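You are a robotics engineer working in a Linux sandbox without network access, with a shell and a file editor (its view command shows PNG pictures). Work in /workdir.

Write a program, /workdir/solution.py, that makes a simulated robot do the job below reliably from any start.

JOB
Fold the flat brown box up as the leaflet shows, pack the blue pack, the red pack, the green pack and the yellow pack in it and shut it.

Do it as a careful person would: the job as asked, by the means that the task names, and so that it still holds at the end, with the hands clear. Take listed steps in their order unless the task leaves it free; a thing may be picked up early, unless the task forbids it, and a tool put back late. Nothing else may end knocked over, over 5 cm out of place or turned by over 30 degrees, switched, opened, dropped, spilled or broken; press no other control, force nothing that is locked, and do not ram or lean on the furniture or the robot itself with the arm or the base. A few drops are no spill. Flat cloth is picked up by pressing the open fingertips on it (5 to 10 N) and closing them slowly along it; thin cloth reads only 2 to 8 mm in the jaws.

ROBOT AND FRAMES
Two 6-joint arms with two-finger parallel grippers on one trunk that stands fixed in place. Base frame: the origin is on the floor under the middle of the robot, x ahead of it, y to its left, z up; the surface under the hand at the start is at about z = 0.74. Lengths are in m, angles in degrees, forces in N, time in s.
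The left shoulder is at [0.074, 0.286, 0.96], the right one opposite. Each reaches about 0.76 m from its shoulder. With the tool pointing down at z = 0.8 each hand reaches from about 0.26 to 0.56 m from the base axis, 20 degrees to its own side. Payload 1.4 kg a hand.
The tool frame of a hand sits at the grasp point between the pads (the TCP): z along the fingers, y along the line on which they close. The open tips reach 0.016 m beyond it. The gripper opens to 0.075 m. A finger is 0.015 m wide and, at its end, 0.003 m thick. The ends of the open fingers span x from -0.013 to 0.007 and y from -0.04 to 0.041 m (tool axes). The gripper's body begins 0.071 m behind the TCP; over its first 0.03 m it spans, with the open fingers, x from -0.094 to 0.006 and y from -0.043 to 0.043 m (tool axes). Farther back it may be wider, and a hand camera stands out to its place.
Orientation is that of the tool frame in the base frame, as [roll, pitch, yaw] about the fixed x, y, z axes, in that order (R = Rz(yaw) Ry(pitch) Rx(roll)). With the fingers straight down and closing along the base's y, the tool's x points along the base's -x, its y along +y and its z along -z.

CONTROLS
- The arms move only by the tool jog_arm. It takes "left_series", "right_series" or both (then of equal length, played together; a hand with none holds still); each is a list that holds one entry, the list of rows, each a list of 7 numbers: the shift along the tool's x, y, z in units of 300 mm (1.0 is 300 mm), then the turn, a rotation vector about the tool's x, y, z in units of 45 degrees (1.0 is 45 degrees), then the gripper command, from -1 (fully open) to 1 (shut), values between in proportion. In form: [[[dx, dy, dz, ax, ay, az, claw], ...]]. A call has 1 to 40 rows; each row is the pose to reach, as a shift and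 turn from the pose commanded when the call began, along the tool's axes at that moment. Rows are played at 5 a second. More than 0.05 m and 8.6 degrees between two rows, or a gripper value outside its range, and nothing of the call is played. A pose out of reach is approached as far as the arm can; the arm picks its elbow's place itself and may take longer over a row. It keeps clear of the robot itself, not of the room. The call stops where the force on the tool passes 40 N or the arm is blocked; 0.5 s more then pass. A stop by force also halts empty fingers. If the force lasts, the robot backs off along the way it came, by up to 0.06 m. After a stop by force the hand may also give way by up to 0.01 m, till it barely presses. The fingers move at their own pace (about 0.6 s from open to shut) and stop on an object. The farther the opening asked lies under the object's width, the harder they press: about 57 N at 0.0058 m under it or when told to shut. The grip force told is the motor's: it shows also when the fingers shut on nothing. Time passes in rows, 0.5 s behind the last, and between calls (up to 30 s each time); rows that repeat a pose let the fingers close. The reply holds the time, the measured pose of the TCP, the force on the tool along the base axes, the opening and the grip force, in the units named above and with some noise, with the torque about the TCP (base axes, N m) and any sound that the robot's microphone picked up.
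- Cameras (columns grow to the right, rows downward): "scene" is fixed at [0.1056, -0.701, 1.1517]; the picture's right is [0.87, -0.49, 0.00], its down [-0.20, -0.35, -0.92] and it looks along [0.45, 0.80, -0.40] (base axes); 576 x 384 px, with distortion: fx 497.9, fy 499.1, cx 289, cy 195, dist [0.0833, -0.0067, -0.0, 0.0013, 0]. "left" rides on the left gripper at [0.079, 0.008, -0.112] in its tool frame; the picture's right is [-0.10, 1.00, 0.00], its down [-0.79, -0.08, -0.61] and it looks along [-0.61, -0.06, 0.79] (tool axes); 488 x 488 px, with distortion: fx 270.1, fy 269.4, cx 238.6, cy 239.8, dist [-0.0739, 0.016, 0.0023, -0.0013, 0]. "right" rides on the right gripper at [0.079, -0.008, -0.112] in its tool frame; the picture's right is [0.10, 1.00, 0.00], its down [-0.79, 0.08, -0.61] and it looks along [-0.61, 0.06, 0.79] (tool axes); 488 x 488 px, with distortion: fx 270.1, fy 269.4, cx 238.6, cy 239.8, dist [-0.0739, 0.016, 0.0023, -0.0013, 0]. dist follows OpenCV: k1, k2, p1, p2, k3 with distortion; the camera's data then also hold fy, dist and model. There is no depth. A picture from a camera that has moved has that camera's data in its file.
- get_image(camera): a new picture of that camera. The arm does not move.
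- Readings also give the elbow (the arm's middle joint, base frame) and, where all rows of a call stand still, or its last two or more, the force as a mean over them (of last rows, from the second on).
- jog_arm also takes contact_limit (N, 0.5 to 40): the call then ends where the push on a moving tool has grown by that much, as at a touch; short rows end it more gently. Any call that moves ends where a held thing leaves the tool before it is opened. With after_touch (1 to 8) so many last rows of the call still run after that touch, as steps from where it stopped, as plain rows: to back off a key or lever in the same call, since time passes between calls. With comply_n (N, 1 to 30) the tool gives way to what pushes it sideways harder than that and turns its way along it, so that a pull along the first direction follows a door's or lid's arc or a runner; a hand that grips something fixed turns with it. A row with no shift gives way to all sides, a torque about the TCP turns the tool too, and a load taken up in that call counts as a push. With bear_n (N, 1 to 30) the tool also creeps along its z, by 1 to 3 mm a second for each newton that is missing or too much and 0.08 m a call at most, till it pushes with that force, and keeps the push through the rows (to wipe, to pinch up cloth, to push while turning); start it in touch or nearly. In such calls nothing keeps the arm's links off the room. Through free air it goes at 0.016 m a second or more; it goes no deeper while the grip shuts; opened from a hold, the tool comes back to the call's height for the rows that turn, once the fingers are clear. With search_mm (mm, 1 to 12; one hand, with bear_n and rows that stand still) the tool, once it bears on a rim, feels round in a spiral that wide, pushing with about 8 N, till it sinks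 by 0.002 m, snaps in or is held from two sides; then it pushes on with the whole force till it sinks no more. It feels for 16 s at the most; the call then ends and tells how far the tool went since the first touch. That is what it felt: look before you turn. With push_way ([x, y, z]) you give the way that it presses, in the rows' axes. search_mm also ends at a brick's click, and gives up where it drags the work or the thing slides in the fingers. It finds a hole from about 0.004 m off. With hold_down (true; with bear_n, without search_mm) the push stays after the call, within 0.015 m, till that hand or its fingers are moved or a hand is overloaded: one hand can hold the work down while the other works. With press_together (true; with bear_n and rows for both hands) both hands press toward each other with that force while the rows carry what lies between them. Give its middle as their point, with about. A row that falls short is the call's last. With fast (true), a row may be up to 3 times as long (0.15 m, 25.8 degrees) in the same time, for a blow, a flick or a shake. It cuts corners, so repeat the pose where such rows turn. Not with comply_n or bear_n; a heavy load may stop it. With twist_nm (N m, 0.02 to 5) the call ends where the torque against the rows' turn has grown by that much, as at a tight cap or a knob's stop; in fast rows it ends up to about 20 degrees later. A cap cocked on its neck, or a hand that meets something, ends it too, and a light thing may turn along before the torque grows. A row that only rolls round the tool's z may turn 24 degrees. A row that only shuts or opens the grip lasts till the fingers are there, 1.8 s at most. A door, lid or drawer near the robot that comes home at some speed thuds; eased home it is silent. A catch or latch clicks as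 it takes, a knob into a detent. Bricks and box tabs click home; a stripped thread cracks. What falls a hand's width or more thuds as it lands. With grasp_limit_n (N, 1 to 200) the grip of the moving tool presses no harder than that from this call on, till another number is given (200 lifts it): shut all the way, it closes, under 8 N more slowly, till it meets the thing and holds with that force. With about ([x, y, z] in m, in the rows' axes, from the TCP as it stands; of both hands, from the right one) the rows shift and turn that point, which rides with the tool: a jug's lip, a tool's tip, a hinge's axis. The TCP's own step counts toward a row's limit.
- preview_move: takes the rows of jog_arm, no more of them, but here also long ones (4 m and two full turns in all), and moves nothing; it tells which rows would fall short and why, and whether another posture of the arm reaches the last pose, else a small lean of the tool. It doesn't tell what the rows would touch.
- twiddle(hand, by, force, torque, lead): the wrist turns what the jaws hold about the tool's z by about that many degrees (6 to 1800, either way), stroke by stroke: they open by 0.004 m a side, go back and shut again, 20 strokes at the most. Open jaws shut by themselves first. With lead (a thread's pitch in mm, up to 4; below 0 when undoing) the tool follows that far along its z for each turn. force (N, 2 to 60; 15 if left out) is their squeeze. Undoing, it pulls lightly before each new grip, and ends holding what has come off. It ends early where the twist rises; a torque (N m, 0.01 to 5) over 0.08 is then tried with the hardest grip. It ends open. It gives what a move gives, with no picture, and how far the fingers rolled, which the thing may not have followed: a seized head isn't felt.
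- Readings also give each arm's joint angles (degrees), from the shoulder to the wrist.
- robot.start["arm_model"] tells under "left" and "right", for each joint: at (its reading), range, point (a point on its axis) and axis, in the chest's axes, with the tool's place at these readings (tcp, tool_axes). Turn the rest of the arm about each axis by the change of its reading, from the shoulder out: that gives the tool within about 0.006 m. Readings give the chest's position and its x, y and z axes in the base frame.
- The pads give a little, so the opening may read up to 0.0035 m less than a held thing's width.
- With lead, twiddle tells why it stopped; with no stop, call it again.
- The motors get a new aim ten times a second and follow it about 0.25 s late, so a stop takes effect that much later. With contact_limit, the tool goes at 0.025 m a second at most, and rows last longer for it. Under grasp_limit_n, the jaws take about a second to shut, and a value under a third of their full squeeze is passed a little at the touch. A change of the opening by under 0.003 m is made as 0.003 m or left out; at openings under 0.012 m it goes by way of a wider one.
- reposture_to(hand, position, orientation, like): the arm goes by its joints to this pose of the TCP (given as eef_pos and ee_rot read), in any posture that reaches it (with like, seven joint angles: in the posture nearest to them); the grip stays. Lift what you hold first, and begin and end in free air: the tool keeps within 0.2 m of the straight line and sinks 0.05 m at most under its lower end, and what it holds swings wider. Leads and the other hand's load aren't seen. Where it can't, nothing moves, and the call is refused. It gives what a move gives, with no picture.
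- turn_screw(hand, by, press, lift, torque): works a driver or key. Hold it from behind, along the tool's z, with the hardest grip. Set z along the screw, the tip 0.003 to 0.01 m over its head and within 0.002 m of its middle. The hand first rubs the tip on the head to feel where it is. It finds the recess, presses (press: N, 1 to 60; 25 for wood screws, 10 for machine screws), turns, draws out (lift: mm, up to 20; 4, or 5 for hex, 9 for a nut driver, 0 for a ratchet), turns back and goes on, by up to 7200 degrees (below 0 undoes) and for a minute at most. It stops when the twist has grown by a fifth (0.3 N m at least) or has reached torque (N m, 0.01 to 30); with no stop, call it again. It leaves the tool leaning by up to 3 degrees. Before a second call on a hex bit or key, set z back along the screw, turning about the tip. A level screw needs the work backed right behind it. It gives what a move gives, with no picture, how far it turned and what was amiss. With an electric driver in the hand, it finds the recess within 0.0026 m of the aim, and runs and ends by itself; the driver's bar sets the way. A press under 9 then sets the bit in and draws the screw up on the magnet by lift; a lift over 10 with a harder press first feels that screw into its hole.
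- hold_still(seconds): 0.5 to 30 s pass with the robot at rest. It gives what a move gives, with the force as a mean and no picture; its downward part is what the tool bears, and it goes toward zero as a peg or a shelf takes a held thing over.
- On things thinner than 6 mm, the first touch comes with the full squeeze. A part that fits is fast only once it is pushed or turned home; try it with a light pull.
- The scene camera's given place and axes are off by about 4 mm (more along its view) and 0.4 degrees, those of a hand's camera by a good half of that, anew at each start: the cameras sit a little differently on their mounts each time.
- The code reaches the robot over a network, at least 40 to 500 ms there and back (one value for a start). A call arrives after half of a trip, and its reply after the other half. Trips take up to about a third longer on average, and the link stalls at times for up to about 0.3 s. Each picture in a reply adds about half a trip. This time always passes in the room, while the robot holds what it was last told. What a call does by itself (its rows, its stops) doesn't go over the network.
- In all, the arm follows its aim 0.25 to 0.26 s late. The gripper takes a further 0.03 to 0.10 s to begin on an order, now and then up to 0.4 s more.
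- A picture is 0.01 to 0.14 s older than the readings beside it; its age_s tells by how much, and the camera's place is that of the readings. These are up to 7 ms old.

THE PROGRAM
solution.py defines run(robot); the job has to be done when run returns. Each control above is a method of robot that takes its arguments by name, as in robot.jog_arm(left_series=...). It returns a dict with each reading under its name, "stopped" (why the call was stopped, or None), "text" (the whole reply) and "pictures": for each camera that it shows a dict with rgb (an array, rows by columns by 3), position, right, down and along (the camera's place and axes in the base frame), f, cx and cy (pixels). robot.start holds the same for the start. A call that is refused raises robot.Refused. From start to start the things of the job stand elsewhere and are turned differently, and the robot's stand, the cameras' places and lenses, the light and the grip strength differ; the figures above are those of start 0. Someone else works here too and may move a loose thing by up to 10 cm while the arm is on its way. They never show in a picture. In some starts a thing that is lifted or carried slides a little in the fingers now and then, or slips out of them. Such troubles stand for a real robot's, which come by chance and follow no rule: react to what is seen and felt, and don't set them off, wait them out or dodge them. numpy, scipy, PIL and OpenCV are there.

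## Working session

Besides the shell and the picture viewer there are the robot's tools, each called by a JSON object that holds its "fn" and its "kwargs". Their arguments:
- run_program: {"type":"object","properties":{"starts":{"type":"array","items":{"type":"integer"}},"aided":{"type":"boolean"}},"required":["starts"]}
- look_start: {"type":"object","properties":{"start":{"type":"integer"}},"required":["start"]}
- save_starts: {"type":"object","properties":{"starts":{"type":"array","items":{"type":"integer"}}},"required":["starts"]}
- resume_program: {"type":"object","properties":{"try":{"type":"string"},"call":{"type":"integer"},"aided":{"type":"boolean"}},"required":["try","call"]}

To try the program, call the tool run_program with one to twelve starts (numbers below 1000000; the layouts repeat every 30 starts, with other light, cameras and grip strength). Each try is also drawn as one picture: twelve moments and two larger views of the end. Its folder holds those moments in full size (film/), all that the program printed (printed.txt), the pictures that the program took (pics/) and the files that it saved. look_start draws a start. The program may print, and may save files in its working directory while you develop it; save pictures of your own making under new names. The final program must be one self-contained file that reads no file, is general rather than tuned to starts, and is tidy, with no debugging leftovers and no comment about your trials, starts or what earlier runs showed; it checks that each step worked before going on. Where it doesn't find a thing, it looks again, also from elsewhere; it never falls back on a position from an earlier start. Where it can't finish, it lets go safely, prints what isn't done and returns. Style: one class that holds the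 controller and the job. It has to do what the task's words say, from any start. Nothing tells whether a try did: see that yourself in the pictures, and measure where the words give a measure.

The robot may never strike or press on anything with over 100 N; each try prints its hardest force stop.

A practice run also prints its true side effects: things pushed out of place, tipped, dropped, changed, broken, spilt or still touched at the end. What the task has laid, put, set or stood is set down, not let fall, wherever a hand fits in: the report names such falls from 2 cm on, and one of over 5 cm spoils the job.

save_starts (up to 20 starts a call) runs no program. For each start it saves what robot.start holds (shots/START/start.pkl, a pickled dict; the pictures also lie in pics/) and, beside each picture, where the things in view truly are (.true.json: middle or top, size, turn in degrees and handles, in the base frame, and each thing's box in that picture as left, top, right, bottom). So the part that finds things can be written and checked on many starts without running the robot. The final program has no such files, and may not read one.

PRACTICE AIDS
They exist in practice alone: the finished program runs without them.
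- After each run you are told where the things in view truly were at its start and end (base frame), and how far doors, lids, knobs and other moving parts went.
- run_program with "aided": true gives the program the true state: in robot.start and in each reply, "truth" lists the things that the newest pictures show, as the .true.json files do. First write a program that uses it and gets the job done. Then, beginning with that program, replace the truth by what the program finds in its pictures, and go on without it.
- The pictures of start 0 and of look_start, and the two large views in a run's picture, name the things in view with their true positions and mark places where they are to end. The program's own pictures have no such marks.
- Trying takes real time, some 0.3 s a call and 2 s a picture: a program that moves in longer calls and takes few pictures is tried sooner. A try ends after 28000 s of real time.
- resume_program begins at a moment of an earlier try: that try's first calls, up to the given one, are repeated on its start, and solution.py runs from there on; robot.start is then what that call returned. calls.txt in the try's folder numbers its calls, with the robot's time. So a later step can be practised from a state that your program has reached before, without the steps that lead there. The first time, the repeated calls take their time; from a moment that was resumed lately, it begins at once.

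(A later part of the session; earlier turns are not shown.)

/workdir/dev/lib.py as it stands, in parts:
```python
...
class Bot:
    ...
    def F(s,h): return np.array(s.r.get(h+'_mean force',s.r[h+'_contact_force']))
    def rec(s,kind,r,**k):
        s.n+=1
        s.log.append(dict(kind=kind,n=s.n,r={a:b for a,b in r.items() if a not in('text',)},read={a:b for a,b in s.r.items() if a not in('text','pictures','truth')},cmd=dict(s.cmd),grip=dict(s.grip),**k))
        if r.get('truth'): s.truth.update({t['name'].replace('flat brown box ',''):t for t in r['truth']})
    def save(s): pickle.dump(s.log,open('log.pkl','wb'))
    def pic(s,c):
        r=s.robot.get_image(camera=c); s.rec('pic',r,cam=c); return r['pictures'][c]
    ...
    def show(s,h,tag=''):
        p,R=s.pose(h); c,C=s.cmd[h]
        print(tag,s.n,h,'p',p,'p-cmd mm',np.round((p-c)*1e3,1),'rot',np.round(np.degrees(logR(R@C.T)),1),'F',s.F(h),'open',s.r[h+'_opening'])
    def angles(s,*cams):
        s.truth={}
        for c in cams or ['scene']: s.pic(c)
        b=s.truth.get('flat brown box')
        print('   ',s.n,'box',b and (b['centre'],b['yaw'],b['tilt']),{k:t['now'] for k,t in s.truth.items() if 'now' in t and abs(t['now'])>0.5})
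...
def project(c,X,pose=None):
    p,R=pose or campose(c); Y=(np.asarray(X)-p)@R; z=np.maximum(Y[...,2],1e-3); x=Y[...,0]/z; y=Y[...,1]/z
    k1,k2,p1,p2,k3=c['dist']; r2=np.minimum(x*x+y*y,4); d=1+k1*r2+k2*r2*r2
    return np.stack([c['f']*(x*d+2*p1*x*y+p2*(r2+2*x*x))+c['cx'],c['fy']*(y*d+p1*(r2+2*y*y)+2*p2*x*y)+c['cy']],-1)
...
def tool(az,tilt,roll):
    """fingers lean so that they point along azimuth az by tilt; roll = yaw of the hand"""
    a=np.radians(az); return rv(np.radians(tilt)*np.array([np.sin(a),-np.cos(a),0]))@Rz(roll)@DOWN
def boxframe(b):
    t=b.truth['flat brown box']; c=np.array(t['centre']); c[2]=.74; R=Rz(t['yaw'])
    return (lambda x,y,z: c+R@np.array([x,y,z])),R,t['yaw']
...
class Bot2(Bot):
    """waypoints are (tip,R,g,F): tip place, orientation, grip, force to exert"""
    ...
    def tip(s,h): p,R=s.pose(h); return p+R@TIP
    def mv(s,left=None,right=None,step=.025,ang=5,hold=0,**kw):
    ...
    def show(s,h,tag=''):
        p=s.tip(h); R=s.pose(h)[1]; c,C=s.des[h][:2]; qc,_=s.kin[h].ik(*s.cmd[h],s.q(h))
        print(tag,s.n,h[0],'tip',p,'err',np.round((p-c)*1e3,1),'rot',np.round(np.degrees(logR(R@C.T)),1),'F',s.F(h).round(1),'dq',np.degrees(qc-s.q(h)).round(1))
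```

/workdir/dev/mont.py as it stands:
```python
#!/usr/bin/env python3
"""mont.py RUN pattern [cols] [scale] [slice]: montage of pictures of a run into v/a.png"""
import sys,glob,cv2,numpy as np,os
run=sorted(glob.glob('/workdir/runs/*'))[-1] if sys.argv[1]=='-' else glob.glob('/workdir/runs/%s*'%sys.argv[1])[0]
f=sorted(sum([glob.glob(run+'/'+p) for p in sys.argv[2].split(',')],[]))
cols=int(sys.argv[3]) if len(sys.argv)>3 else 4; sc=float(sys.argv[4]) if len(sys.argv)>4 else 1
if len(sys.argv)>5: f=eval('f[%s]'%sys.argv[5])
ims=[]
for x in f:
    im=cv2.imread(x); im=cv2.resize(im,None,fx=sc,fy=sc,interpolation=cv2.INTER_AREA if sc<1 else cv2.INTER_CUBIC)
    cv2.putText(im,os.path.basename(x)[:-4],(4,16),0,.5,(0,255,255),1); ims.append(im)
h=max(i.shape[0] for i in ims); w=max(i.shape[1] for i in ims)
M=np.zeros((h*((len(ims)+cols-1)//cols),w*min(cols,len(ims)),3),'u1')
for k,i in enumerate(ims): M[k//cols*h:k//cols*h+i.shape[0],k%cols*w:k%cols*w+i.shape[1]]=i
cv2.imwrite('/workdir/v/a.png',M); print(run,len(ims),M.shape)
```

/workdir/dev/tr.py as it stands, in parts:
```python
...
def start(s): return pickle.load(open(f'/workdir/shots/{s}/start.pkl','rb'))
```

```bash
cd /workdir; ./o; dev/mont.py - 'pics/*.png' 5 .7 4:14
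```

```text
    1 box ([0.476, 0.093, 0.741], -10.0, 0) {}
 3 l tip [0.3332 0.1499 0.7473] err [-4.2  2.  -2.7] rot [ 0.3  0.6 -0.2] F [ 0.1 -0.1  0.7] dq [ 0.2  0.8  0.4 -0.5 -0.3  0.7]
 3 r tip [0.4855 0.0339 0.749 ] err [-0.6 -1.5 -1. ] rot [-0.1  0.  -0.1] F [-2.1 -1.5  0.3] dq [ 0.4  1.3 -1.4 -0.4  0.6  0.7]
 4 r tip [0.4813 0.0291 0.7374] err [-4.9 -6.3 -1.6] rot [-1.3  0.9 -0.3] F [-0.8 -2.5 11.7] dq [0.4 4.5 2.  1.2 1.6 0.5]
 5 l tip [0.3345 0.1491 0.7416] err [-3.   1.2 -2.4] rot [ 0.2  0.5 -0.1] F [ 0.1 -0.1  0.7] dq [ 0.3  0.8  0.5 -0.5 -0.3  0.7]
 6 l tip [0.3343 0.1489 0.7404] err [-3.2  1.  -2.1] rot [ 0.2  0.5 -0.2] F [-0.   0.4  0.8] dq [ 0.2  0.9  0.6 -0.6 -0.3  0.7]
 7 l tip [0.3342 0.1488 0.7391] err [-3.3  0.9 -1.9] rot [ 0.2  0.5 -0.2] F [ 0.  -0.1  0.8] dq [ 0.2  0.9  0.6 -0.7 -0.3  0.7]
 8 l tip [0.3344 0.1484 0.7378] err [-3.1  0.5 -1.7] rot [ 0.2  0.5 -0.2] F [-0.2  0.1  1.3] dq [ 0.2  1.   0.7 -0.7 -0.3  0.7]
 9 l tip [0.3339 0.1487 0.7366] err [-3.6  0.8 -1.4] rot [ 0.2  0.5 -0.2] F [0.1 0.1 2.1] dq [ 0.2  1.1  0.7 -0.9 -0.3  0.7]
 11 l tip [0.3397 0.146  0.738 ] err [-0.6 -1.4 -0.5] rot [ 0.   0.2 -0. ] F [-1.1  0.4  0.7] dq [-0.5  0.8 -0.6  0.4 -0.5 -0.9]
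 12 l tip [0.3407 0.1455 0.7379] err [-1.6 -1.5 -0.6] rot [ 0.   0.2 -0.2] F [-2.   0.8  0.5] dq [-0.7  0.9 -1.2 -0.7 -0.2 -1.1]
 13 l tip [0.3412 0.1455 0.7381] err [-1.1 -1.5 -0.4] rot [ 0.2  0.3 -0.3] F [-3.3  1.   1. ] dq [-0.7  0.6 -1.2 -2.4  0.2 -1.2]
 14 l tip [0.3419 0.1461 0.738 ] err [-0.4 -0.9 -0.5] rot [ 0.2  0.3 -0.3] F [-3.5  0.9  0.3] dq [-0.8  0.5 -1.4 -3.6  0.7 -1.3]
 15 l tip [0.3638 0.1332 0.7438] err [ 21.4 -13.8   5.3] rot [-2.4 -3.5 -0.7] F [-2.7  0.9  0.8] dq [-0.4  0.3 -0.4 -1.6  1.  -0.6]
    17 box ([0.481, 0.094, 0.741], -12.0, 0) {}
 18 l tip [0.372  0.129  0.7508] err [ 29.6 -18.   10.3] rot [-3.5 -5.5 -0.9] F [-0.  -0.9 -0.6] dq [-0.3 -1.3 -0.5 -0.   0.8 -0.4]
    19 box ([0.481, 0.094, 0.741], -12.0, 0) {}
 20 l tip [0.3709 0.1301 0.7526] err [ 28.3 -16.9   9.1] rot [-3.3 -5.3 -0.9] F [-0.2 -0.3 -0.7] dq [-0.2 -1.3 -0.5  0.7  0.6 -0.3]
    21 box ([0.481, 0.094, 0.741], -12.0, 0) {}
 22 l tip [0.3677 0.1326 0.7566] err [ 24.2 -14.3   8.1] rot [-2.9 -4.7 -0.8] F [ 0.3 -0.6 -0.5] dq [-0.2 -1.1 -0.7  0.8  0.4 -0.2]
    23 box ([0.481, 0.094, 0.741], -12.0, 0) {}
 24 l tip [0.3605 0.138  0.7579] err [15.7 -8.6  4.4] rot [-1.7 -3.  -0.9] F [-0.5  0.1 -1.1] dq [-0.2 -1.2 -1.   0.9 -0.1 -0.1]
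    25 box ([0.481, 0.094, 0.741], -12.0, 0) {}
 26 l tip [0.3567 0.1414 0.765 ] err [ 7.5 -4.4  1.5] rot [-0.7 -1.7 -0.8] F [-0.4 -0.3 -1.2] dq [-0.4 -1.2 -1.2  1.1 -0.5 -0.1]
    27 box ([0.481, 0.094, 0.741], -12.0, 0) {}
 28 l tip [0.3615 0.1429 0.7611] err [-1.5 -0.5 -0.9] rot [-0.1  0.2 -0.1] F [-1.2  0.6  0.4] dq [-0.4  1.  -1.   0.7 -0.5 -0.7]
    29 box ([0.481, 0.094, 0.741], -12.0, 0) {}
    31 box ([0.481, 0.094, 0.741], -12.0, 0) {}
 32 l tip [0.3769 0.1406 0.7618] err [-0.9 -0.2 -0.2] rot [ 0.2 -0.  -0.2] F [-1.4  0.7  0.5] dq [-0.5  1.  -1.   0.7 -0.9 -0.7]
    33 box ([0.481, 0.094, 0.741], -12.0, 0) {}
    35 box ([0.481, 0.094, 0.741], -12.0, 0) {}
 36 l tip [0.3914 0.1366 0.7625] err [-1.1 -1.6  0.5] rot [-0.  -0.2 -0.3] F [-1.2  0.7  0.5] dq [-0.6  1.4 -1.3  1.  -0.8 -0.7]
    37 box ([0.481, 0.094, 0.741], -12.0, 0) {}
    39 box ([0.481, 0.094, 0.741], -12.0, 0) {}
 40 l tip [0.4062 0.1344 0.762 ] err [-1.1 -1.2 -0. ] rot [-0.  -0.1 -0.2] F [-1.2  0.7  0.5] dq [-0.6  1.2 -1.1  0.8 -0.8 -0.7]
    41 box ([0.481, 0.094, 0.741], -12.0, 0) {}
    43 box ([0.481, 0.094, 0.741], -12.0, 0) {}
 44 l tip [0.4206 0.132  0.7623] err [-1.5 -0.9  0.3] rot [ 0.1 -0.1 -0.3] F [-1.4  1.3  0.2] dq [-0.6  1.2 -1.2  0.9 -0.8 -0.6]
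    45 box ([0.481, 0.094, 0.741], -12.0, 0) {}
    47 box ([0.481, 0.094, 0.741], -12.0, 0) {}
/workdir/runs/010_start2 10 (684, 1710, 3)
```

View /workdir/v/a.png

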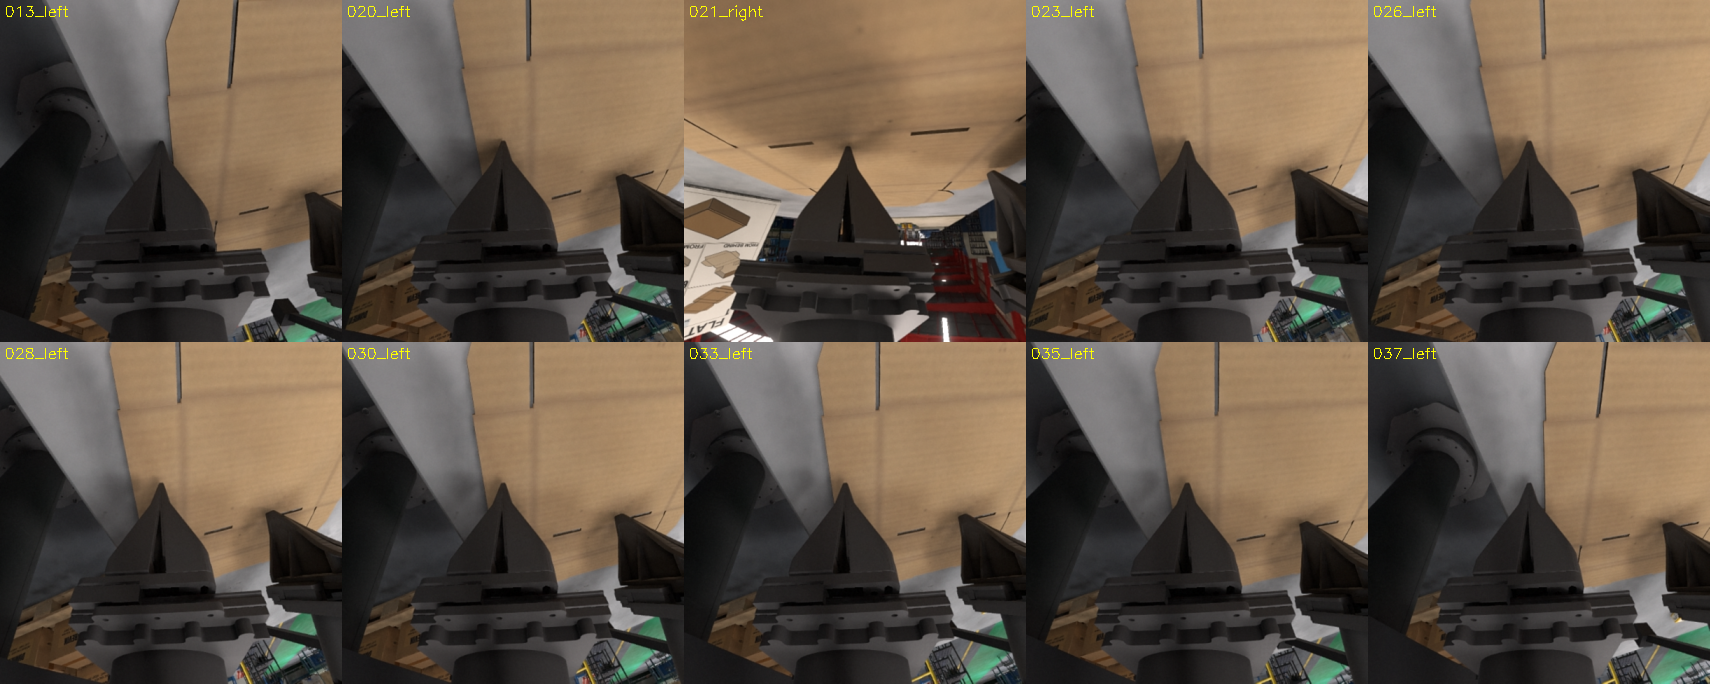

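```bash
cd /workdir; cat >> dev/lib.py <<'E'
import copy
_rec=Bot.rec
def rec2(s,kind,r,**k):
    _rec(s,kind,r,state=copy.deepcopy((getattr(s,'des',None),getattr(s,'qd',None),getattr(s,'fo',None))),**k)
Bot.rec=rec2
def resume(robot,run,call):
    from tr import start
    L=pickle.load(open('/workdir/runs/%s/log.pkl'%run,'rb')); e=L[call-1]
    st=dict(e['read']); st['arm_model']=start(int(run.split('start')[-1])%30)['arm_model']
    class R: pass
    r=R(); r.start=st; b=Bot2(r); b.robot=robot; b.cmd=dict(e['cmd']); b.grip=dict(e['grip']); b.des,b.qd,b.fo=e['state']; b.log=L[:call]; b.n=call
    return b
E
cat > solution.py <<'E'
import sys; sys.path.insert(0,'/workdir/dev')
from lib import *
def run(robot):
    sys.stdout=open('out.txt','w',buffering=1)
    b=Bot2(robot); b.angles()
    B,RB,yaw=boxframe(b)
    Rr=tool(80,38,60); Rl=tool(yaw,10,-90+yaw)
    off=Rl@np.array([0,.0375,0]); off*=np.sign(off[0])
    b.mv(left=(B(-.16,.04,.12)+off,Rl,-1),right=(B(0,-.12,.12),Rr,1))
    b.mv(left=(B(-.146,.03,.01)+off,Rl,-1),right=(B(0.05,.01,.01),Rr,1),hold=2); b.show('left'); b.show('right')
    b.mv(right=(B(0.05,.01,-.001),None,1,[0,0,-10]),hold=2,step=.005); b.show('right')
    for z in np.arange(.003,-.01,-.0015):
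        b.mv(left=(B(-.146,.03,z)+off,),hold=2); b.show('left')
        if b.F('left')[2]>2.5: break
    b.pic('left')
    for x,f in ((.143,0),(.141,1),(.141,2),(.141,3)):
        b.mv(left=(B(-x,.03,z)+off,Rl,-1,RB@[f,0,0]),hold=2,step=.005); b.show('left')
    b.angles('left','right')
    for dz,f in ((.002,3),(.004,3),(.007,3),(.01,3),(.015,2.5),(.02,2),(.025,2)):
        b.mv(left=(B(-.141+dz*dz/.09,.03,z+dz)+off,Rl,-1,RB@[f,0,.3]),hold=2,step=.005); b.show('left'); b.angles('left')
    b.save()
E
```

```text
(no output)
```

{"fn": "run_program", "kwargs": {"starts": [2], "aided": true}}

```text
start 2: the program ran to its end; ended at 35 s after 29 calls; force stops 0; side effects: kit box is still touched; picture: runs/011_start2/film.png
truly, at the start (base frame, m): flat brown box middle [0.476, 0.093, 0.741], turned -10.0 degrees; blue pack middle [0.39, -0.184, 0.755], turned -106.0 degrees; flat brown box inside top [0.476, 0.094, 0.743], turned -10.0 degrees; red pack middle [0.357, -0.336, 0.754], turned -83.0 degrees; green pack middle [0.598, -0.235, 0.75], turned -100.0 degrees; yellow pack middle [0.592, -0.311, 0.749], turned -106.0 degrees; flat brown box left front ear middle [0.342, 0.015, 0.741], turned to -0.0 degrees (shut 90.0, open 0.0); flat brown box left side middle [0.359, 0.113, 0.741], turned to 0.0 degrees (shut 90.0, open 0.0); flat brown box left back ear middle [0.375, 0.207, 0.741], turned to 0.0 degrees (shut 90.0, open 0.0); flat brown box front wall middle [0.46, -0.003, 0.741], turned to -0.0 degrees (shut 90.0, open 0.0); flat brown box wall top middle [0.455, -0.028, 0.741], turned to -0.0 degrees (shut 90.0, open 0.0); flat brown box inner wall middle [0.451, -0.053, 0.741], turned to 0.0 degrees (shut 90.0,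 open 0.0); flat brown box back wall middle [0.492, 0.188, 0.741], turned to -0.0 degrees (shut 90.0, open 0.0); flat brown box left lid wing middle [0.401, 0.299, 0.741], turned to 0.0 degrees (shut 90.0, open 0.0); flat brown box right front ear middle [0.577, -0.025, 0.741], turned to -0.0 degrees (shut 90.0, open 0.0); flat brown box right side middle [0.593, 0.072, 0.741], turned to 0.0 degrees (shut 90.0, open 0.0)
truly, at the end (base frame, m): flat brown box middle [0.476, 0.093, 0.741], turned -10.0 degrees; blue pack middle [0.39, -0.184, 0.755], turned -106.0 degrees; flat brown box inside top [0.477, 0.095, 0.743], turned -10.0 degrees; red pack middle [0.357, -0.336, 0.754], turned -83.0 degrees; green pack middle [0.598, -0.235, 0.75], turned -100.0 degrees; yellow pack middle [0.592, -0.311, 0.749], turned -106.0 degrees; flat brown box left side middle [0.359, 0.113, 0.742], turned to 1.3 degrees (shut 90.0, open 0.0); flat brown box right side middle [0.594, 0.073, 0.741], turned to 0.0 degrees (shut 90.0, open 0.0); flat brown box left back ear middle [0.376, 0.208, 0.742], turned to 0.0 degrees (shut 90.0, open 0.0); flat brown box back wall middle [0.493, 0.188, 0.741], turned to 0.0 degrees (shut 90.0, open 0.0); flat brown box right back ear middle [0.61, 0.168, 0.741], turned to 0.0 degrees (shut 90.0, open 0.0); flat brown box front wall middle [0.46, -0.002, 0.742], turned to -0.0 degrees (shut 90.0, open 0.0); flat brown box right front ear middle [0.577, -0.025, 0.742], turned to -0.0 degrees (shut 90.0, open 0.0); flat brown box left front ear middle [0.342, 0.015, 0.742], turned to -0.0 degrees (shut 90.0, open 0.0); flat brown box wall top middle [0.456, -0.028, 0.742], turned to -0.0 degrees (shut 90.0, open 0.0); flat brown box inner wall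 middle [0.451, -0.053, 0.742], turned to -0.0 degrees (shut 90.0, open 0.0)
truly, parts that move: flat brown box left front ear turns from 90 (shut) to 0 (open) degrees: -0 at the start, -0 to -0 on the way, -0 at the end; flat brown box left side turns from 90 (shut) to 0 (open) degrees: 0 at the start, 0 to 1.3 on the way, 1.3 at the end; flat brown box left back ear turns from 90 (shut) to 0 (open) degrees: 0 at the start, 0 to 0 on the way, 0 at the end; flat brown box front wall turns from 90 (shut) to 0 (open) degrees: -0 at the start, -0 to -0 on the way, -0 at the end; flat brown box wall top turns from 90 (shut) to 0 (open) degrees: -0 at the start, -0 to -0 on the way, -0 at the end; flat brown box inner wall turns from 90 (shut) to 0 (open) degrees: 0 at the start, 0 to 0 on the way, -0 at the end; flat brown box back wall turns from 90 (shut) to 0 (open) degrees: -0 at the start, -0 to -0 on the way, 0 at the end; flat brown box left lid wing turns from 90 (shut) to 0 (open) degrees: 0 at the start, 0 to 0 on the way, 0 at the end
```

```bash
cd /workdir; ./o; dev/mont.py - 'pics/*.png' 5 .7 4:14
```

```text
    1 box ([0.476, 0.093, 0.741], -10.0, 0) {}
 3 l tip [0.3706 0.1421 0.7552] err [-3.2  0.7 -1.3] rot [ 0.1  0.6 -0.2] F [ 0.1 -0.   0.7] dq [ 0.2  1.   0.7 -0.9 -0.   0.6]
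 3 r tip [0.5301 0.0951 0.7558] err [3.1 0.9 5.8] rot [ 0.4 -0.5 -0.2] F [-2.9 -1.9  0.3] dq [ 0.4  1.5 -0.6  0.7  0.8  0.6]
 4 r tip [0.5275 0.0886 0.7414] err [ 0.5 -5.6  2.4] rot [-1.   0.2 -0.9] F [-1.3 -3.2 14.4] dq [ 0.6  6.2  2.6  3.1  3.3 -0.1]
 5 l tip [0.3708 0.1418 0.7484] err [-3.   0.3 -1.1] rot [ 0.1  0.5 -0.2] F [ 0.2 -0.   0.7] dq [ 0.2  1.1  0.7 -1.  -0.   0.6]
 6 l tip [0.3709 0.1416 0.7474] err [-2.9  0.1 -0.6] rot [ 0.1  0.5 -0.2] F [ 0.4 -0.   1. ] dq [ 0.1  1.1  0.8 -1.  -0.   0.6]
 7 l tip [0.3709 0.1415 0.7448] err [-2.9  0.  -1.7] rot [ 0.1  0.5 -0.2] F [-0.2 -0.   1. ] dq [ 0.1  1.   0.8 -0.9 -0.   0.6]
 8 l tip [0.3712 0.1414 0.7443] err [-2.6 -0.1 -0.7] rot [ 0.1  0.4 -0.1] F [-0.  -0.   2.8] dq [ 0.1  1.1  0.8 -1.  -0.   0.6]
 10 l tip [0.3751 0.1421 0.7449] err [-1.6  1.1 -0.1] rot [ 0.2  0.5 -0.3] F [-1.4  0.6  1. ] dq [-0.2  1.1 -0.9  0.1 -0.3 -0.4]
 11 l tip [0.3792 0.1394 0.7456] err [ 0.5 -1.2  0.6] rot [-0.1  0.1 -0.3] F [-1.9  0.6  0.5] dq [-0.4  0.9 -0.9 -1.1 -0.  -0.7]
 12 l tip [0.3796 0.1393 0.7456] err [ 0.9 -1.3  0.6] rot [-0.1  0.1 -0.3] F [-2.8  0.8  0.5] dq [-0.5  0.7 -1.  -2.3  0.4 -0.9]
 13 l tip [0.3801 0.1392 0.7457] err [ 1.4 -1.4  0.7] rot [ 0.   0.1 -0.3] F [-3.8  1.4  0.8] dq [-0.6  0.5 -1.2 -3.7  0.8 -1.2]
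    15 box ([0.476, 0.093, 0.741], -10.0, 0) {}
 16 l tip [0.3804 0.1392 0.7462] err [ 1.7 -1.4 -0.8] rot [-0.1  0.  -0.3] F [-3.1  0.  -1.1] dq [-0.6 -1.8 -1.3 -3.3  0.8 -1.2]
    17 box ([0.476, 0.093, 0.741], -10.0, 0) {}
 18 l tip [0.3805 0.1393 0.7474] err [ 1.6 -1.3 -1.6] rot [-0.1  0.  -0.3] F [-2.5  0.5 -1.6] dq [-0.5 -2.1 -1.5 -3.1  0.8 -1.1]
    19 box ([0.476, 0.093, 0.741], -10.0, 0) {'left side': 1.2}
 20 l tip [0.398  0.1289 0.7597] err [ 18.7 -11.6   7.7] rot [-2.2 -3.5 -0.8] F [-1.2 -0.  -1.3] dq [-0.4 -1.2 -0.8 -0.5  0.7 -0.4]
    21 box ([0.476, 0.093, 0.741], -10.0, 0) {'left side': 1.3}
 22 l tip [0.3989 0.1284 0.7613] err [ 19.1 -12.    6.3] rot [-2.3 -3.7 -0.8] F [-0.6 -0.4 -1.3] dq [-0.4 -1.4 -0.9  0.1  0.7 -0.5]
    23 box ([0.476, 0.093, 0.741], -10.0, 0) {'left side': 1.3}
 24 l tip [0.3985 0.1288 0.7656] err [ 17.3 -11.3   5.6] rot [-2.3 -3.5 -0.8] F [-0.   0.  -0.7] dq [-0.4 -1.3 -1.   0.8  0.3 -0.4]
    25 box ([0.476, 0.093, 0.741], -10.0, 0) {'left side': 1.3}
 26 l tip [0.3968 0.1302 0.769 ] err [13.7 -9.7  4. ] rot [-1.9 -2.9 -0.8] F [ 0.2 -0.7 -0.9] dq [-0.5 -1.3 -1.2  1.   0.1 -0.4]
    27 box ([0.476, 0.093, 0.741], -10.0, 0) {'left side': 1.3}
 28 l tip [0.399  0.1307 0.7737] err [13.4 -8.7  3.7] rot [-1.7 -2.7 -0.7] F [-0.3 -0.  -0.9] dq [-0.5 -1.3 -1.1  0.8  0.1 -0.5]
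    29 box ([0.476, 0.093, 0.741], -10.0, 0) {'left side': 1.3}
/workdir/runs/011_start2 10 (684, 1710, 3)
```

```bash
cd /workdir; cat > solution.py <<'E'
import sys; sys.path.insert(0,'/workdir/dev')
from lib import *
def run(robot):
    sys.stdout=open('out.txt','w',buffering=1)
    b=resume(robot,'011_start2',29); b.angles('left')
    B,RB,yaw=boxframe(b)
    Rl=tool(yaw,10,-90+yaw)
    off=Rl@np.array([0,.0375,0]); off*=np.sign(off[0]); z=-.0015
    for F in (4,5,5):
        b.mv(left=[(B(-.15,.03,.03)+off,Rl,-1,[0,0,0]),(B(-.146,.03,.005)+off,),(B(-.146,.03,z)+off,)],hold=1,step=.01)
        b.mv(left=[(B(-.141,.03,z)+off,Rl,-1,RB@[1,0,0]),(None,None,None,RB@[F,0,0])],hold=2,step=.003); b.show('left')
        for dz in (.002,.004,.007,.01,.015):
            b.mv(left=(B(-.141+dz*dz/.09,.03,z+dz)+off,Rl,-1,RB@[F,0,.3]),hold=2,step=.005); b.show('left'); b.angles('left')
            if np.linalg.norm(b.tip('left')-b.des['left'][0])>.015: break
    b.save()
E
```

```text
(no output)
```

{"fn": "resume_program", "kwargs": {"try": "011_start2", "call": 29, "aided": true}}

```text
start 2: the program ran to its end; ended at 68 s after 29 calls; force stops 0; side effects: kit box is still touched; picture: runs/012_start2/film.png
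truly, at the start (base frame, m): flat brown box middle [0.476, 0.093, 0.741], turned -10.0 degrees; blue pack middle [0.39, -0.184, 0.755], turned -106.0 degrees; flat brown box inside top [0.476, 0.094, 0.743], turned -10.0 degrees; red pack middle [0.357, -0.336, 0.754], turned -83.0 degrees; green pack middle [0.598, -0.235, 0.75], turned -100.0 degrees; yellow pack middle [0.592, -0.311, 0.749], turned -106.0 degrees; flat brown box left front ear middle [0.342, 0.015, 0.741], turned to -0.0 degrees (shut 90.0, open 0.0); flat brown box left side middle [0.359, 0.113, 0.741], turned to 0.0 degrees (shut 90.0, open 0.0); flat brown box left back ear middle [0.375, 0.207, 0.741], turned to 0.0 degrees (shut 90.0, open 0.0); flat brown box front wall middle [0.46, -0.003, 0.741], turned to -0.0 degrees (shut 90.0, open 0.0); flat brown box wall top middle [0.455, -0.028, 0.741], turned to -0.0 degrees (shut 90.0, open 0.0); flat brown box inner wall middle [0.451, -0.053, 0.741], turned to 0.0 degrees (shut 90.0, open 0.0); flat brown box back wall middle [0.492, 0.188, 0.741], turned to -0.0 degrees (shut 90.0, open 0.0); flat brown box left lid wing middle [0.401, 0.299, 0.741], turned to 0.0 degrees (shut 90.0, open 0.0); flat brown box right front ear middle [0.577, -0.025, 0.741], turned to -0.0 degrees (shut 90.0, open 0.0); flat brown box right side middle [0.593, 0.072, 0.741], turned to 0.0 degrees (shut 90.0, open 0.0)
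truly, at the end (base frame, m): flat brown box middle [0.479, 0.094, 0.741], turned -10.0 degrees; blue pack middle [0.39, -0.184, 0.755], turned -106.0 degrees; flat brown box inside top [0.479, 0.096, 0.743], turned -10.0 degrees; red pack middle [0.357, -0.336, 0.754], turned -83.0 degrees; green pack middle [0.598, -0.235, 0.75], turned -100.0 degrees; yellow pack middle [0.592, -0.311, 0.749], turned -106.0 degrees; flat brown box right side middle [0.596, 0.074, 0.742], turned to 0.0 degrees (shut 90.0, open 0.0); flat brown box left side middle [0.362, 0.114, 0.741], turned to -0.0 degrees (shut 90.0, open 0.0); flat brown box left back ear middle [0.378, 0.209, 0.741], turned to 0.0 degrees (shut 90.0, open 0.0); flat brown box back wall middle [0.496, 0.189, 0.741], turned to 0.0 degrees (shut 90.0, open 0.0); flat brown box right back ear middle [0.613, 0.168, 0.742], turned to 0.0 degrees (shut 90.0, open 0.0); flat brown box front wall middle [0.462, -0.001, 0.742], turned to 0.0 degrees (shut 90.0, open 0.0); flat brown box right front ear middle [0.579, -0.024, 0.742], turned to 0.0 degrees (shut 90.0, open 0.0); flat brown box left front ear middle [0.345, 0.017, 0.742], turned to -0.0 degrees (shut 90.0, open 0.0); flat brown box wall top middle [0.458, -0.027, 0.742], turned to 0.0 degrees (shut 90.0, open 0.0); flat brown box inner wall middle [0.454, -0.052, 0.742], turned to -0.0 degrees (shut 90.0, open 0.0)
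truly, parts that move: flat brown box left front ear turns from 90 (shut) to 0 (open) degrees: -0 at the start, -0 to -0 on the way, -0 at the end; flat brown box left side turns from 90 (shut) to 0 (open) degrees: 0 at the start, 0 to 3.7 on the way, -0 at the end; flat brown box left back ear turns from 90 (shut) to 0 (open) degrees: 0 at the start, 0 to 0 on the way, 0 at the end; flat brown box front wall turns from 90 (shut) to 0 (open) degrees: -0 at the start, -0 to -0 on the way, 0 at the end; flat brown box wall top turns from 90 (shut) to 0 (open) degrees: -0 at the start, -0 to -0 on the way, 0 at the end; flat brown box inner wall turns from 90 (shut) to 0 (open) degrees: 0 at the start, 0 to 0 on the way, -0 at the end; flat brown box back wall turns from 90 (shut) to 0 (open) degrees: -0 at the start, -0 to -0 on the way, 0 at the end; flat brown box left lid wing turns from 90 (shut) to 0 (open) degrees: 0 at the start, 0 to 0 on the way, 0 at the end
```

```bash
cd /workdir; ./o
```

```text
    30 box ([0.476, 0.093, 0.741], -10.0, 0) {'left side': 1.3}
 32 l tip [0.3807 0.1393 0.7464] err [ 2.  -1.3  1.3] rot [-0.  -0.2 -0.3] F [-3.9  1.2 -0.2] dq [-0.7  0.6 -1.7 -4.8  1.2 -1.5]
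 33 l tip [0.3813 0.1389 0.7474] err [ 2.6 -1.7  0.3] rot [-0.1 -0.3 -0.3] F [-3.8  1.  -1.5] dq [-0.7 -1.7 -1.8 -4.4  1.3 -1.5]
    34 box ([0.477, 0.093, 0.741], -10.0, 0) {'left side': 1.5}
 35 l tip [0.3815 0.139  0.7477] err [ 2.6 -1.6 -1.4] rot [-0.1 -0.3 -0.3] F [-3.7  0.8 -1.5] dq [-0.6 -2.2 -1.9 -4.1  1.3 -1.4]
    36 box ([0.477, 0.093, 0.741], -10.0, 0) {'left side': 1.7}
 37 l tip [0.3814 0.1392 0.7484] err [ 2.1 -1.3 -3.7] rot [-0.  -0.2 -0.3] F [-3.4  1.1 -2.1] dq [-0.6 -2.5 -1.9 -3.7  1.2 -1.4]
    38 box ([0.477, 0.093, 0.741], -10.0, 0) {'left side': 2.6}
 39 l tip [0.4079 0.1237 0.7674] err [ 28.1 -16.7  12.4] rot [-2.7 -5.5 -0.8] F [-0.8 -0.2 -1.1] dq [-0.7 -1.2 -0.3 -0.7  0.6 -0.8]
    40 box ([0.477, 0.093, 0.741], -10.0, 0) {'left side': 1.2}
 42 l tip [0.3819 0.1407 0.7462] err [3.2 0.1 1.2] rot [ 0.4 -0.6 -0.2] F [-5.4  2.   0.4] dq [-0.8  0.3 -2.  -5.8  1.1 -1.6]
 43 l tip [0.3822 0.1408 0.7482] err [3.4 0.2 1.2] rot [ 0.4 -0.5 -0.2] F [-4.9  1.8 -1.2] dq [-0.7 -1.9 -1.8 -6.1  1.2 -1.6]
    44 box ([0.478, 0.093, 0.741], -10.0, 0) {'left side': 2.1}
 45 l tip [0.3825 0.1409 0.7485] err [ 3.6  0.3 -0.5] rot [ 0.4 -0.5 -0.1] F [-4.2  1.3 -1.7] dq [-0.7 -2.5 -1.9 -5.7  1.2 -1.6]
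    46 box ([0.478, 0.094, 0.741], -10.0, 0) {'left side': 2.3}
 47 l tip [0.3831 0.1407 0.7494] err [ 3.8  0.2 -2.6] rot [ 0.4 -0.6 -0.1] F [-4.2  0.7 -2.2] dq [-0.7 -2.7 -2.  -5.3  1.1 -1.7]
    48 box ([0.478, 0.094, 0.741], -10.0, 0) {'left side': 3.7}
 49 l tip [0.4164 0.1206 0.7724] err [ 36.5 -19.8  17.4] rot [-3.7 -7.2 -0.7] F [-0.9  0.  -1. ] dq [-0.4 -1.2 -0.2 -0.7  0.9 -0.8]
    50 box ([0.478, 0.094, 0.741], -10.0, 0) {'left side': 1.0}
 52 l tip [0.3827 0.1399 0.747 ] err [ 3.9 -0.7  2. ] rot [ 0.4 -0.5 -0.1] F [-5.2  1.8  0.9] dq [-0.8  0.1 -1.4 -6.4  1.  -1.8]
 53 l tip [0.3837 0.1397 0.7477] err [ 4.9 -0.9  0.7] rot [ 0.4 -0.6 -0.1] F [-4.6  1.  -0.7] dq [-0.8 -2.1 -1.6 -6.   1.1 -1.7]
    54 box ([0.479, 0.094, 0.741], -10.0, 0) {'left side': 0.6}
 55 l tip [0.3839 0.1397 0.7484] err [ 5.  -0.9 -0.6] rot [ 0.4 -0.6 -0.1] F [-4.9  0.8 -1. ] dq [-0.7 -2.6 -1.7 -5.7  1.2 -1.7]
    56 box ([0.479, 0.094, 0.741], -10.0, 0) {'left side': 0.6}
 57 l tip [0.4179 0.1195 0.7692] err [ 38.7 -21.   17.2] rot [-3.5 -7.4 -0.8] F [ 0.2 -0.4 -0.4] dq [-0.5 -1.5  0.1 -0.7  0.6 -0.7]
    58 box ([0.479, 0.094, 0.741], -10.0, 0) {}
```

```bash
cd /workdir/dev; cat > an6.py <<'E'
from lib import *; from tr import *; import cv2
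ims=[]
for s in range(30):
    st=start(s); res=.0035
    u,v=np.meshgrid(np.arange(.6,-.5,-res),np.arange(.95,0,-res)); X=np.stack([v,u,0*u+.74],-1)
    c=st['pictures']['scene']; uv=project(c,X).astype('f4'); im=cv2.remap(c['rgb'][...,::-1],uv[...,0],uv[...,1],cv2.INTER_LINEAR).copy()
    for x in (.2,.3,.7): cv2.line(im,(0,int((.95-x)/res)),(400,int((.95-x)/res)),(0,255,255))
    cv2.line(im,(int(.6/res),0),(int(.6/res),400),(0,255,255)); cv2.putText(im,str(s),(3,15),0,.5,(0,0,255),2); ims.append(im)
cv2.imwrite('/workdir/v/a.png',np.vstack([np.hstack(ims[i*6:i*6+6]) for i in range(5)]))
E
python3 an6.py
```

```text
(no output)
```

View /workdir/v/a.png

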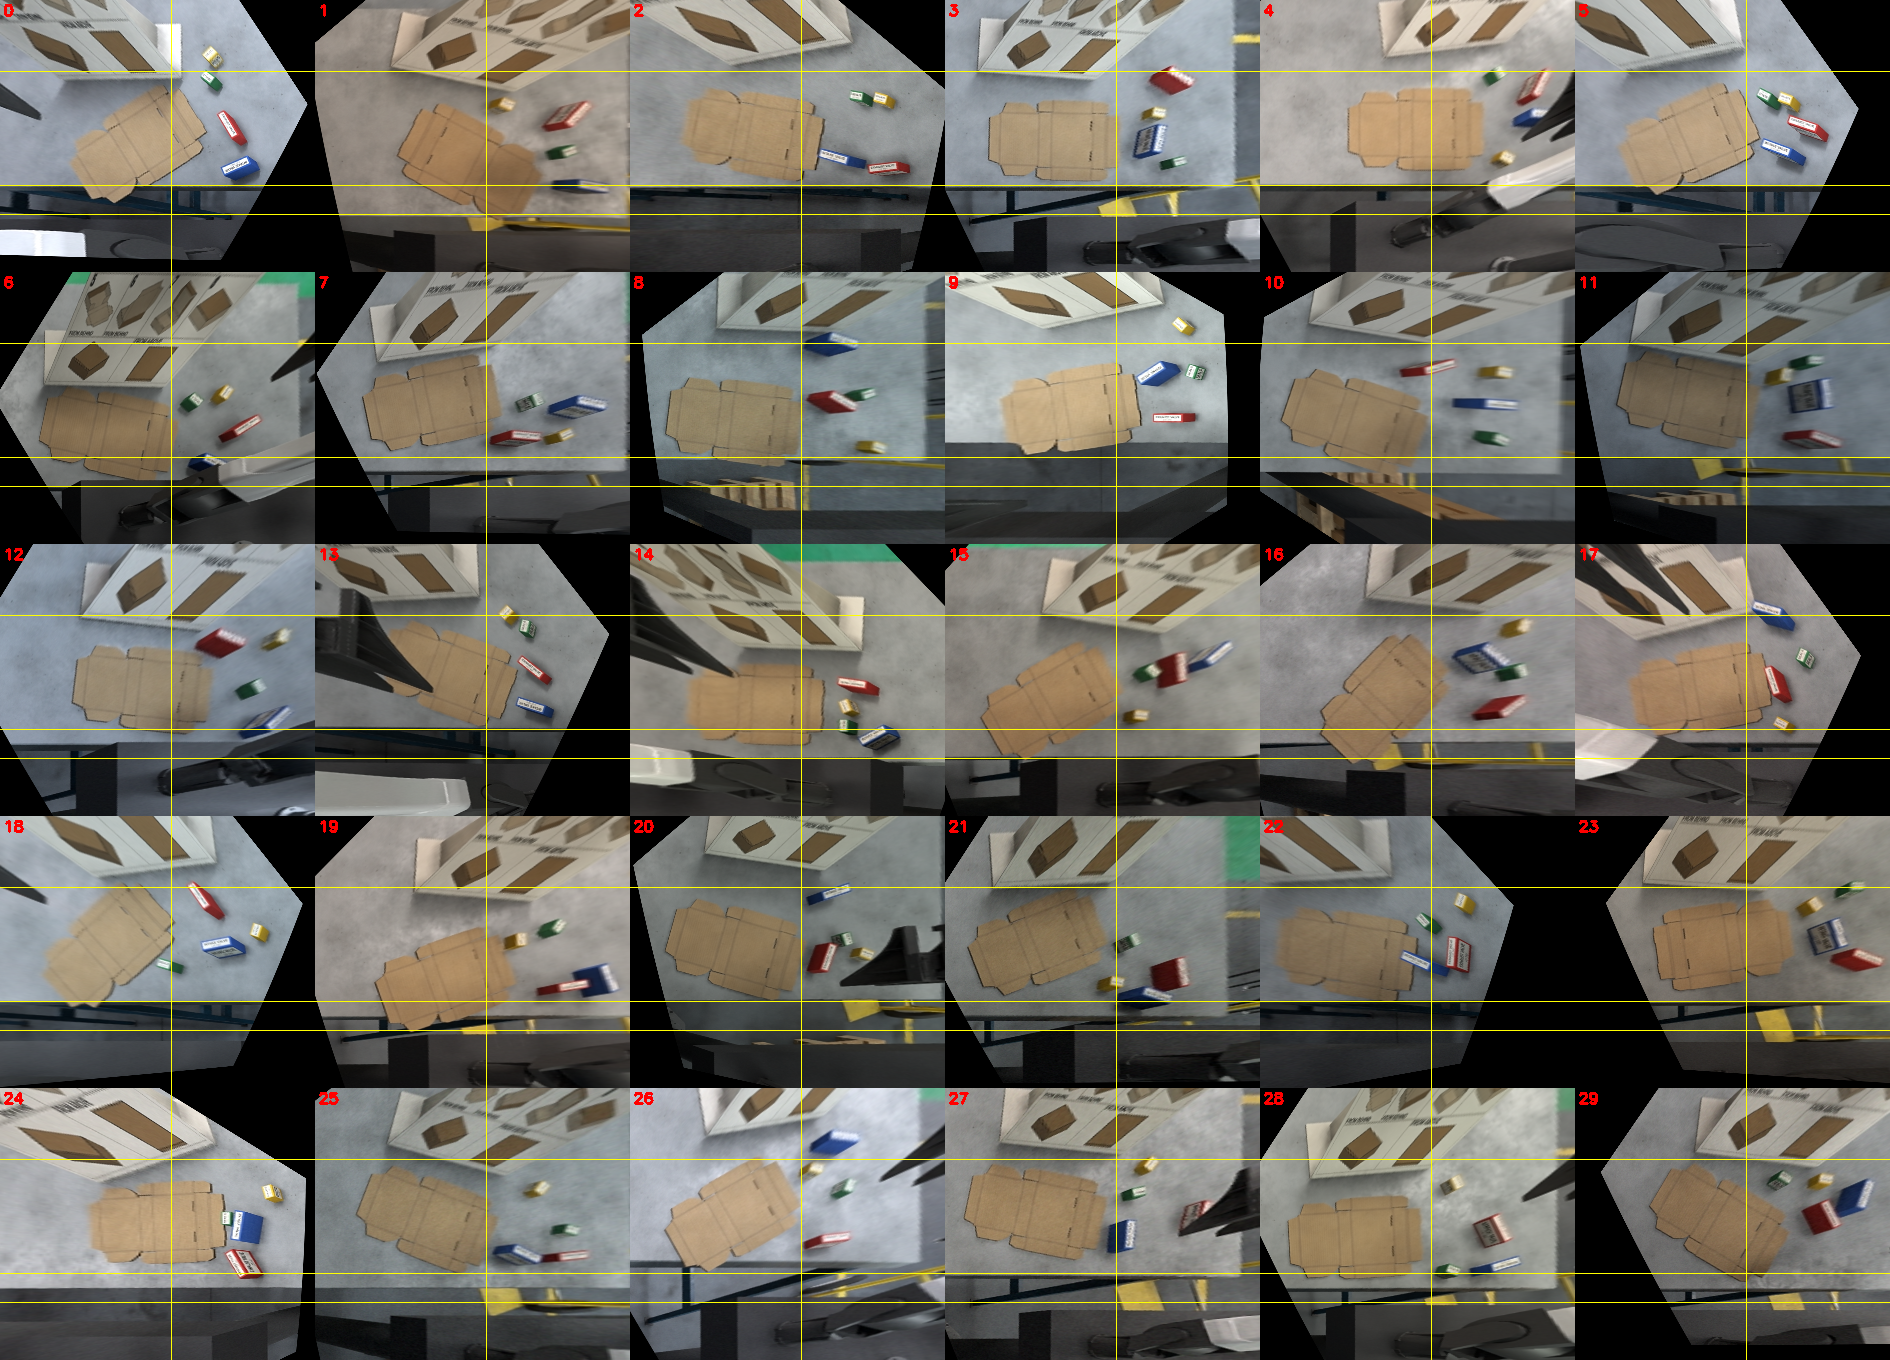

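```bash
cd /workdir; cat > solution.py <<'E'
import sys; sys.path.insert(0,'/workdir/dev')
from lib import *
def run(robot):
    sys.stdout=open('out.txt','w',buffering=1)
    b=Bot2(robot); b.angles()
    B,RB,yaw=boxframe(b)
    Rr=tool(80,38,60); Rl=tool(yaw-10,40,-90+yaw)
    b.mv(left=(B(-.16,.04,.12),Rl,1),right=(B(0,-.12,.12),Rr,1))
    b.mv(left=(B(-.16,.04,-.02),Rl,1),right=(B(0.0,-.02,.01),Rr,1),hold=2); b.show('left'); b.show('right')
    b.mv(right=(B(0.0,-.02,-.001),None,1,[0,0,-8]),hold=2,step=.005); b.show('right')
    b.mv(left=(B(-.133,.04,-.02),),hold=2); b.show('left'); b.angles('left','right')
    def P(a,r=.034,t=.004): a=np.radians(a); return B(-.0965-r*np.cos(a)-t*np.sin(a),.04,.0015+r*np.sin(a)-t*np.cos(a))
    last=0
    for A in (15,30,50,70,90,110,130,150):
        b.mv(left=[(P(a),) for a in np.arange(last,A+1,5)],hold=2); b.show('left','at %d'%A); b.angles('left')
        back=max(0,A-70)
        b.mv(left=[(P(a),) for a in np.arange(A,back-1,-10)],hold=2); b.show('left','back %d'%back); b.angles('left'); last=back
    robot.hold_still(seconds=10); b.n+=1; b.log.append(None); b.angles('left')
    b.save()
E
```

```text
(no output)
```

{"fn": "run_program", "kwargs": {"starts": [9], "aided": true}}

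```text
start 9: the program ran to its end; ended at 70 s after 41 calls; force stops 0; side effects: kit box is still touched; picture: runs/013_start9/film.png
truly, at the start (base frame, m): flat brown box middle [0.475, 0.093, 0.741], turned 9.0 degrees; blue pack middle [0.586, -0.176, 0.755], turned 123.0 degrees; flat brown box inside top [0.474, 0.095, 0.743], turned 9.0 degrees; red pack middle [0.44, -0.226, 0.754], turned -90.0 degrees; green pack middle [0.595, -0.289, 0.75], turned -20.0 degrees; yellow pack middle [0.75, -0.247, 0.749], turned 48.0 degrees; flat brown box left side middle [0.357, 0.075, 0.741], turned to 0.0 degrees (shut 90.0, open 0.0); flat brown box left back ear middle [0.342, 0.17, 0.741], turned to 0.0 degrees (shut 90.0, open 0.0); flat brown box left front ear middle [0.373, -0.024, 0.741], turned to -0.0 degrees (shut 90.0, open 0.0); flat brown box back wall middle [0.46, 0.189, 0.741], turned to -0.0 degrees (shut 90.0, open 0.0); flat brown box front wall middle [0.49, -0.003, 0.741], turned to -0.0 degrees (shut 90.0, open 0.0); flat brown box left lid wing middle [0.337, 0.265, 0.741], turned to 0.0 degrees (shut 90.0, open 0.0); flat brown box wall top middle [0.494, -0.028, 0.741], turned to -0.0 degrees (shut 90.0, open 0.0); flat brown box inner wall middle [0.498, -0.053, 0.741], turned to 0.0 degrees (shut 90.0, open 0.0); flat brown box lid middle [0.445, 0.279, 0.741], turned to -0.0 degrees (shut 90.0, open 0.0); flat brown box right side middle [0.592, 0.112, 0.741], turned to 0.0 degrees (shut 90.0, open 0.0)
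truly, at the end (base frame, m): flat brown box middle [0.478, 0.096, 0.741], turned 7.0 degrees; blue pack middle [0.586, -0.176, 0.755], turned 123.0 degrees; flat brown box inside top [0.478, 0.098, 0.743], turned 7.0 degrees; red pack middle [0.44, -0.226, 0.754], turned -90.0 degrees; green pack middle [0.595, -0.289, 0.75], turned -20.0 degrees; yellow pack middle [0.75, -0.247, 0.749], turned 48.0 degrees; flat brown box left side middle [0.36, 0.081, 0.741], turned to 0.0 degrees (shut 90.0, open 0.0); flat brown box left back ear middle [0.348, 0.176, 0.742], turned to 0.0 degrees (shut 90.0, open 0.0); flat brown box front wall middle [0.49, 0.0, 0.742], turned to 0.0 degrees (shut 90.0, open 0.0); flat brown box wall top middle [0.493, -0.026, 0.742], turned to -0.0 degrees (shut 90.0, open 0.0); flat brown box inner wall middle [0.497, -0.051, 0.742], turned to -0.0 degrees (shut 90.0, open 0.0); flat brown box right side middle [0.596, 0.111, 0.742], turned to 0.0 degrees (shut 90.0, open 0.0); flat brown box back wall middle [0.466, 0.192, 0.741], turned to 0.0 degrees (shut 90.0, open 0.0); flat brown box left front ear middle [0.372, -0.017, 0.742], turned to 0.1 degrees (shut 90.0, open 0.0); flat brown box right front ear middle [0.609, 0.012, 0.742], turned to 0.0 degrees (shut 90.0, open 0.0); flat brown box left lid wing middle [0.346, 0.272, 0.742], turned to 0.0 degrees (shut 90.0, open 0.0)
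truly, parts that move: flat brown box left side turns from 90 (shut) to 0 (open) degrees: 0 at the start, 0 to 8.4 on the way, 0 at the end; flat brown box left back ear turns from 90 (shut) to 0 (open) degrees: 0 at the start, 0 to 0 on the way, 0 at the end; flat brown box left front ear turns from 90 (shut) to 0 (open) degrees: -0 at the start, -0 to 0.1 on the way, 0.1 at the end; flat brown box back wall turns from 90 (shut) to 0 (open) degrees: -0 at the start, -0 to -0 on the way, 0 at the end; flat brown box front wall turns from 90 (shut) to 0 (open) degrees: -0 at the start, -0 to -0 on the way, 0 at the end; flat brown box left lid wing turns from 90 (shut) to 0 (open) degrees: 0 at the start, 0 to 0 on the way, 0 at the end; flat brown box wall top turns from 90 (shut) to 0 (open) degrees: -0 at the start, -0 to -0 on the way, -0 at the end; flat brown box inner wall turns from 90 (shut) to 0 (open) degrees: 0 at the start, 0 to 0 on the way, -0 at the end
```

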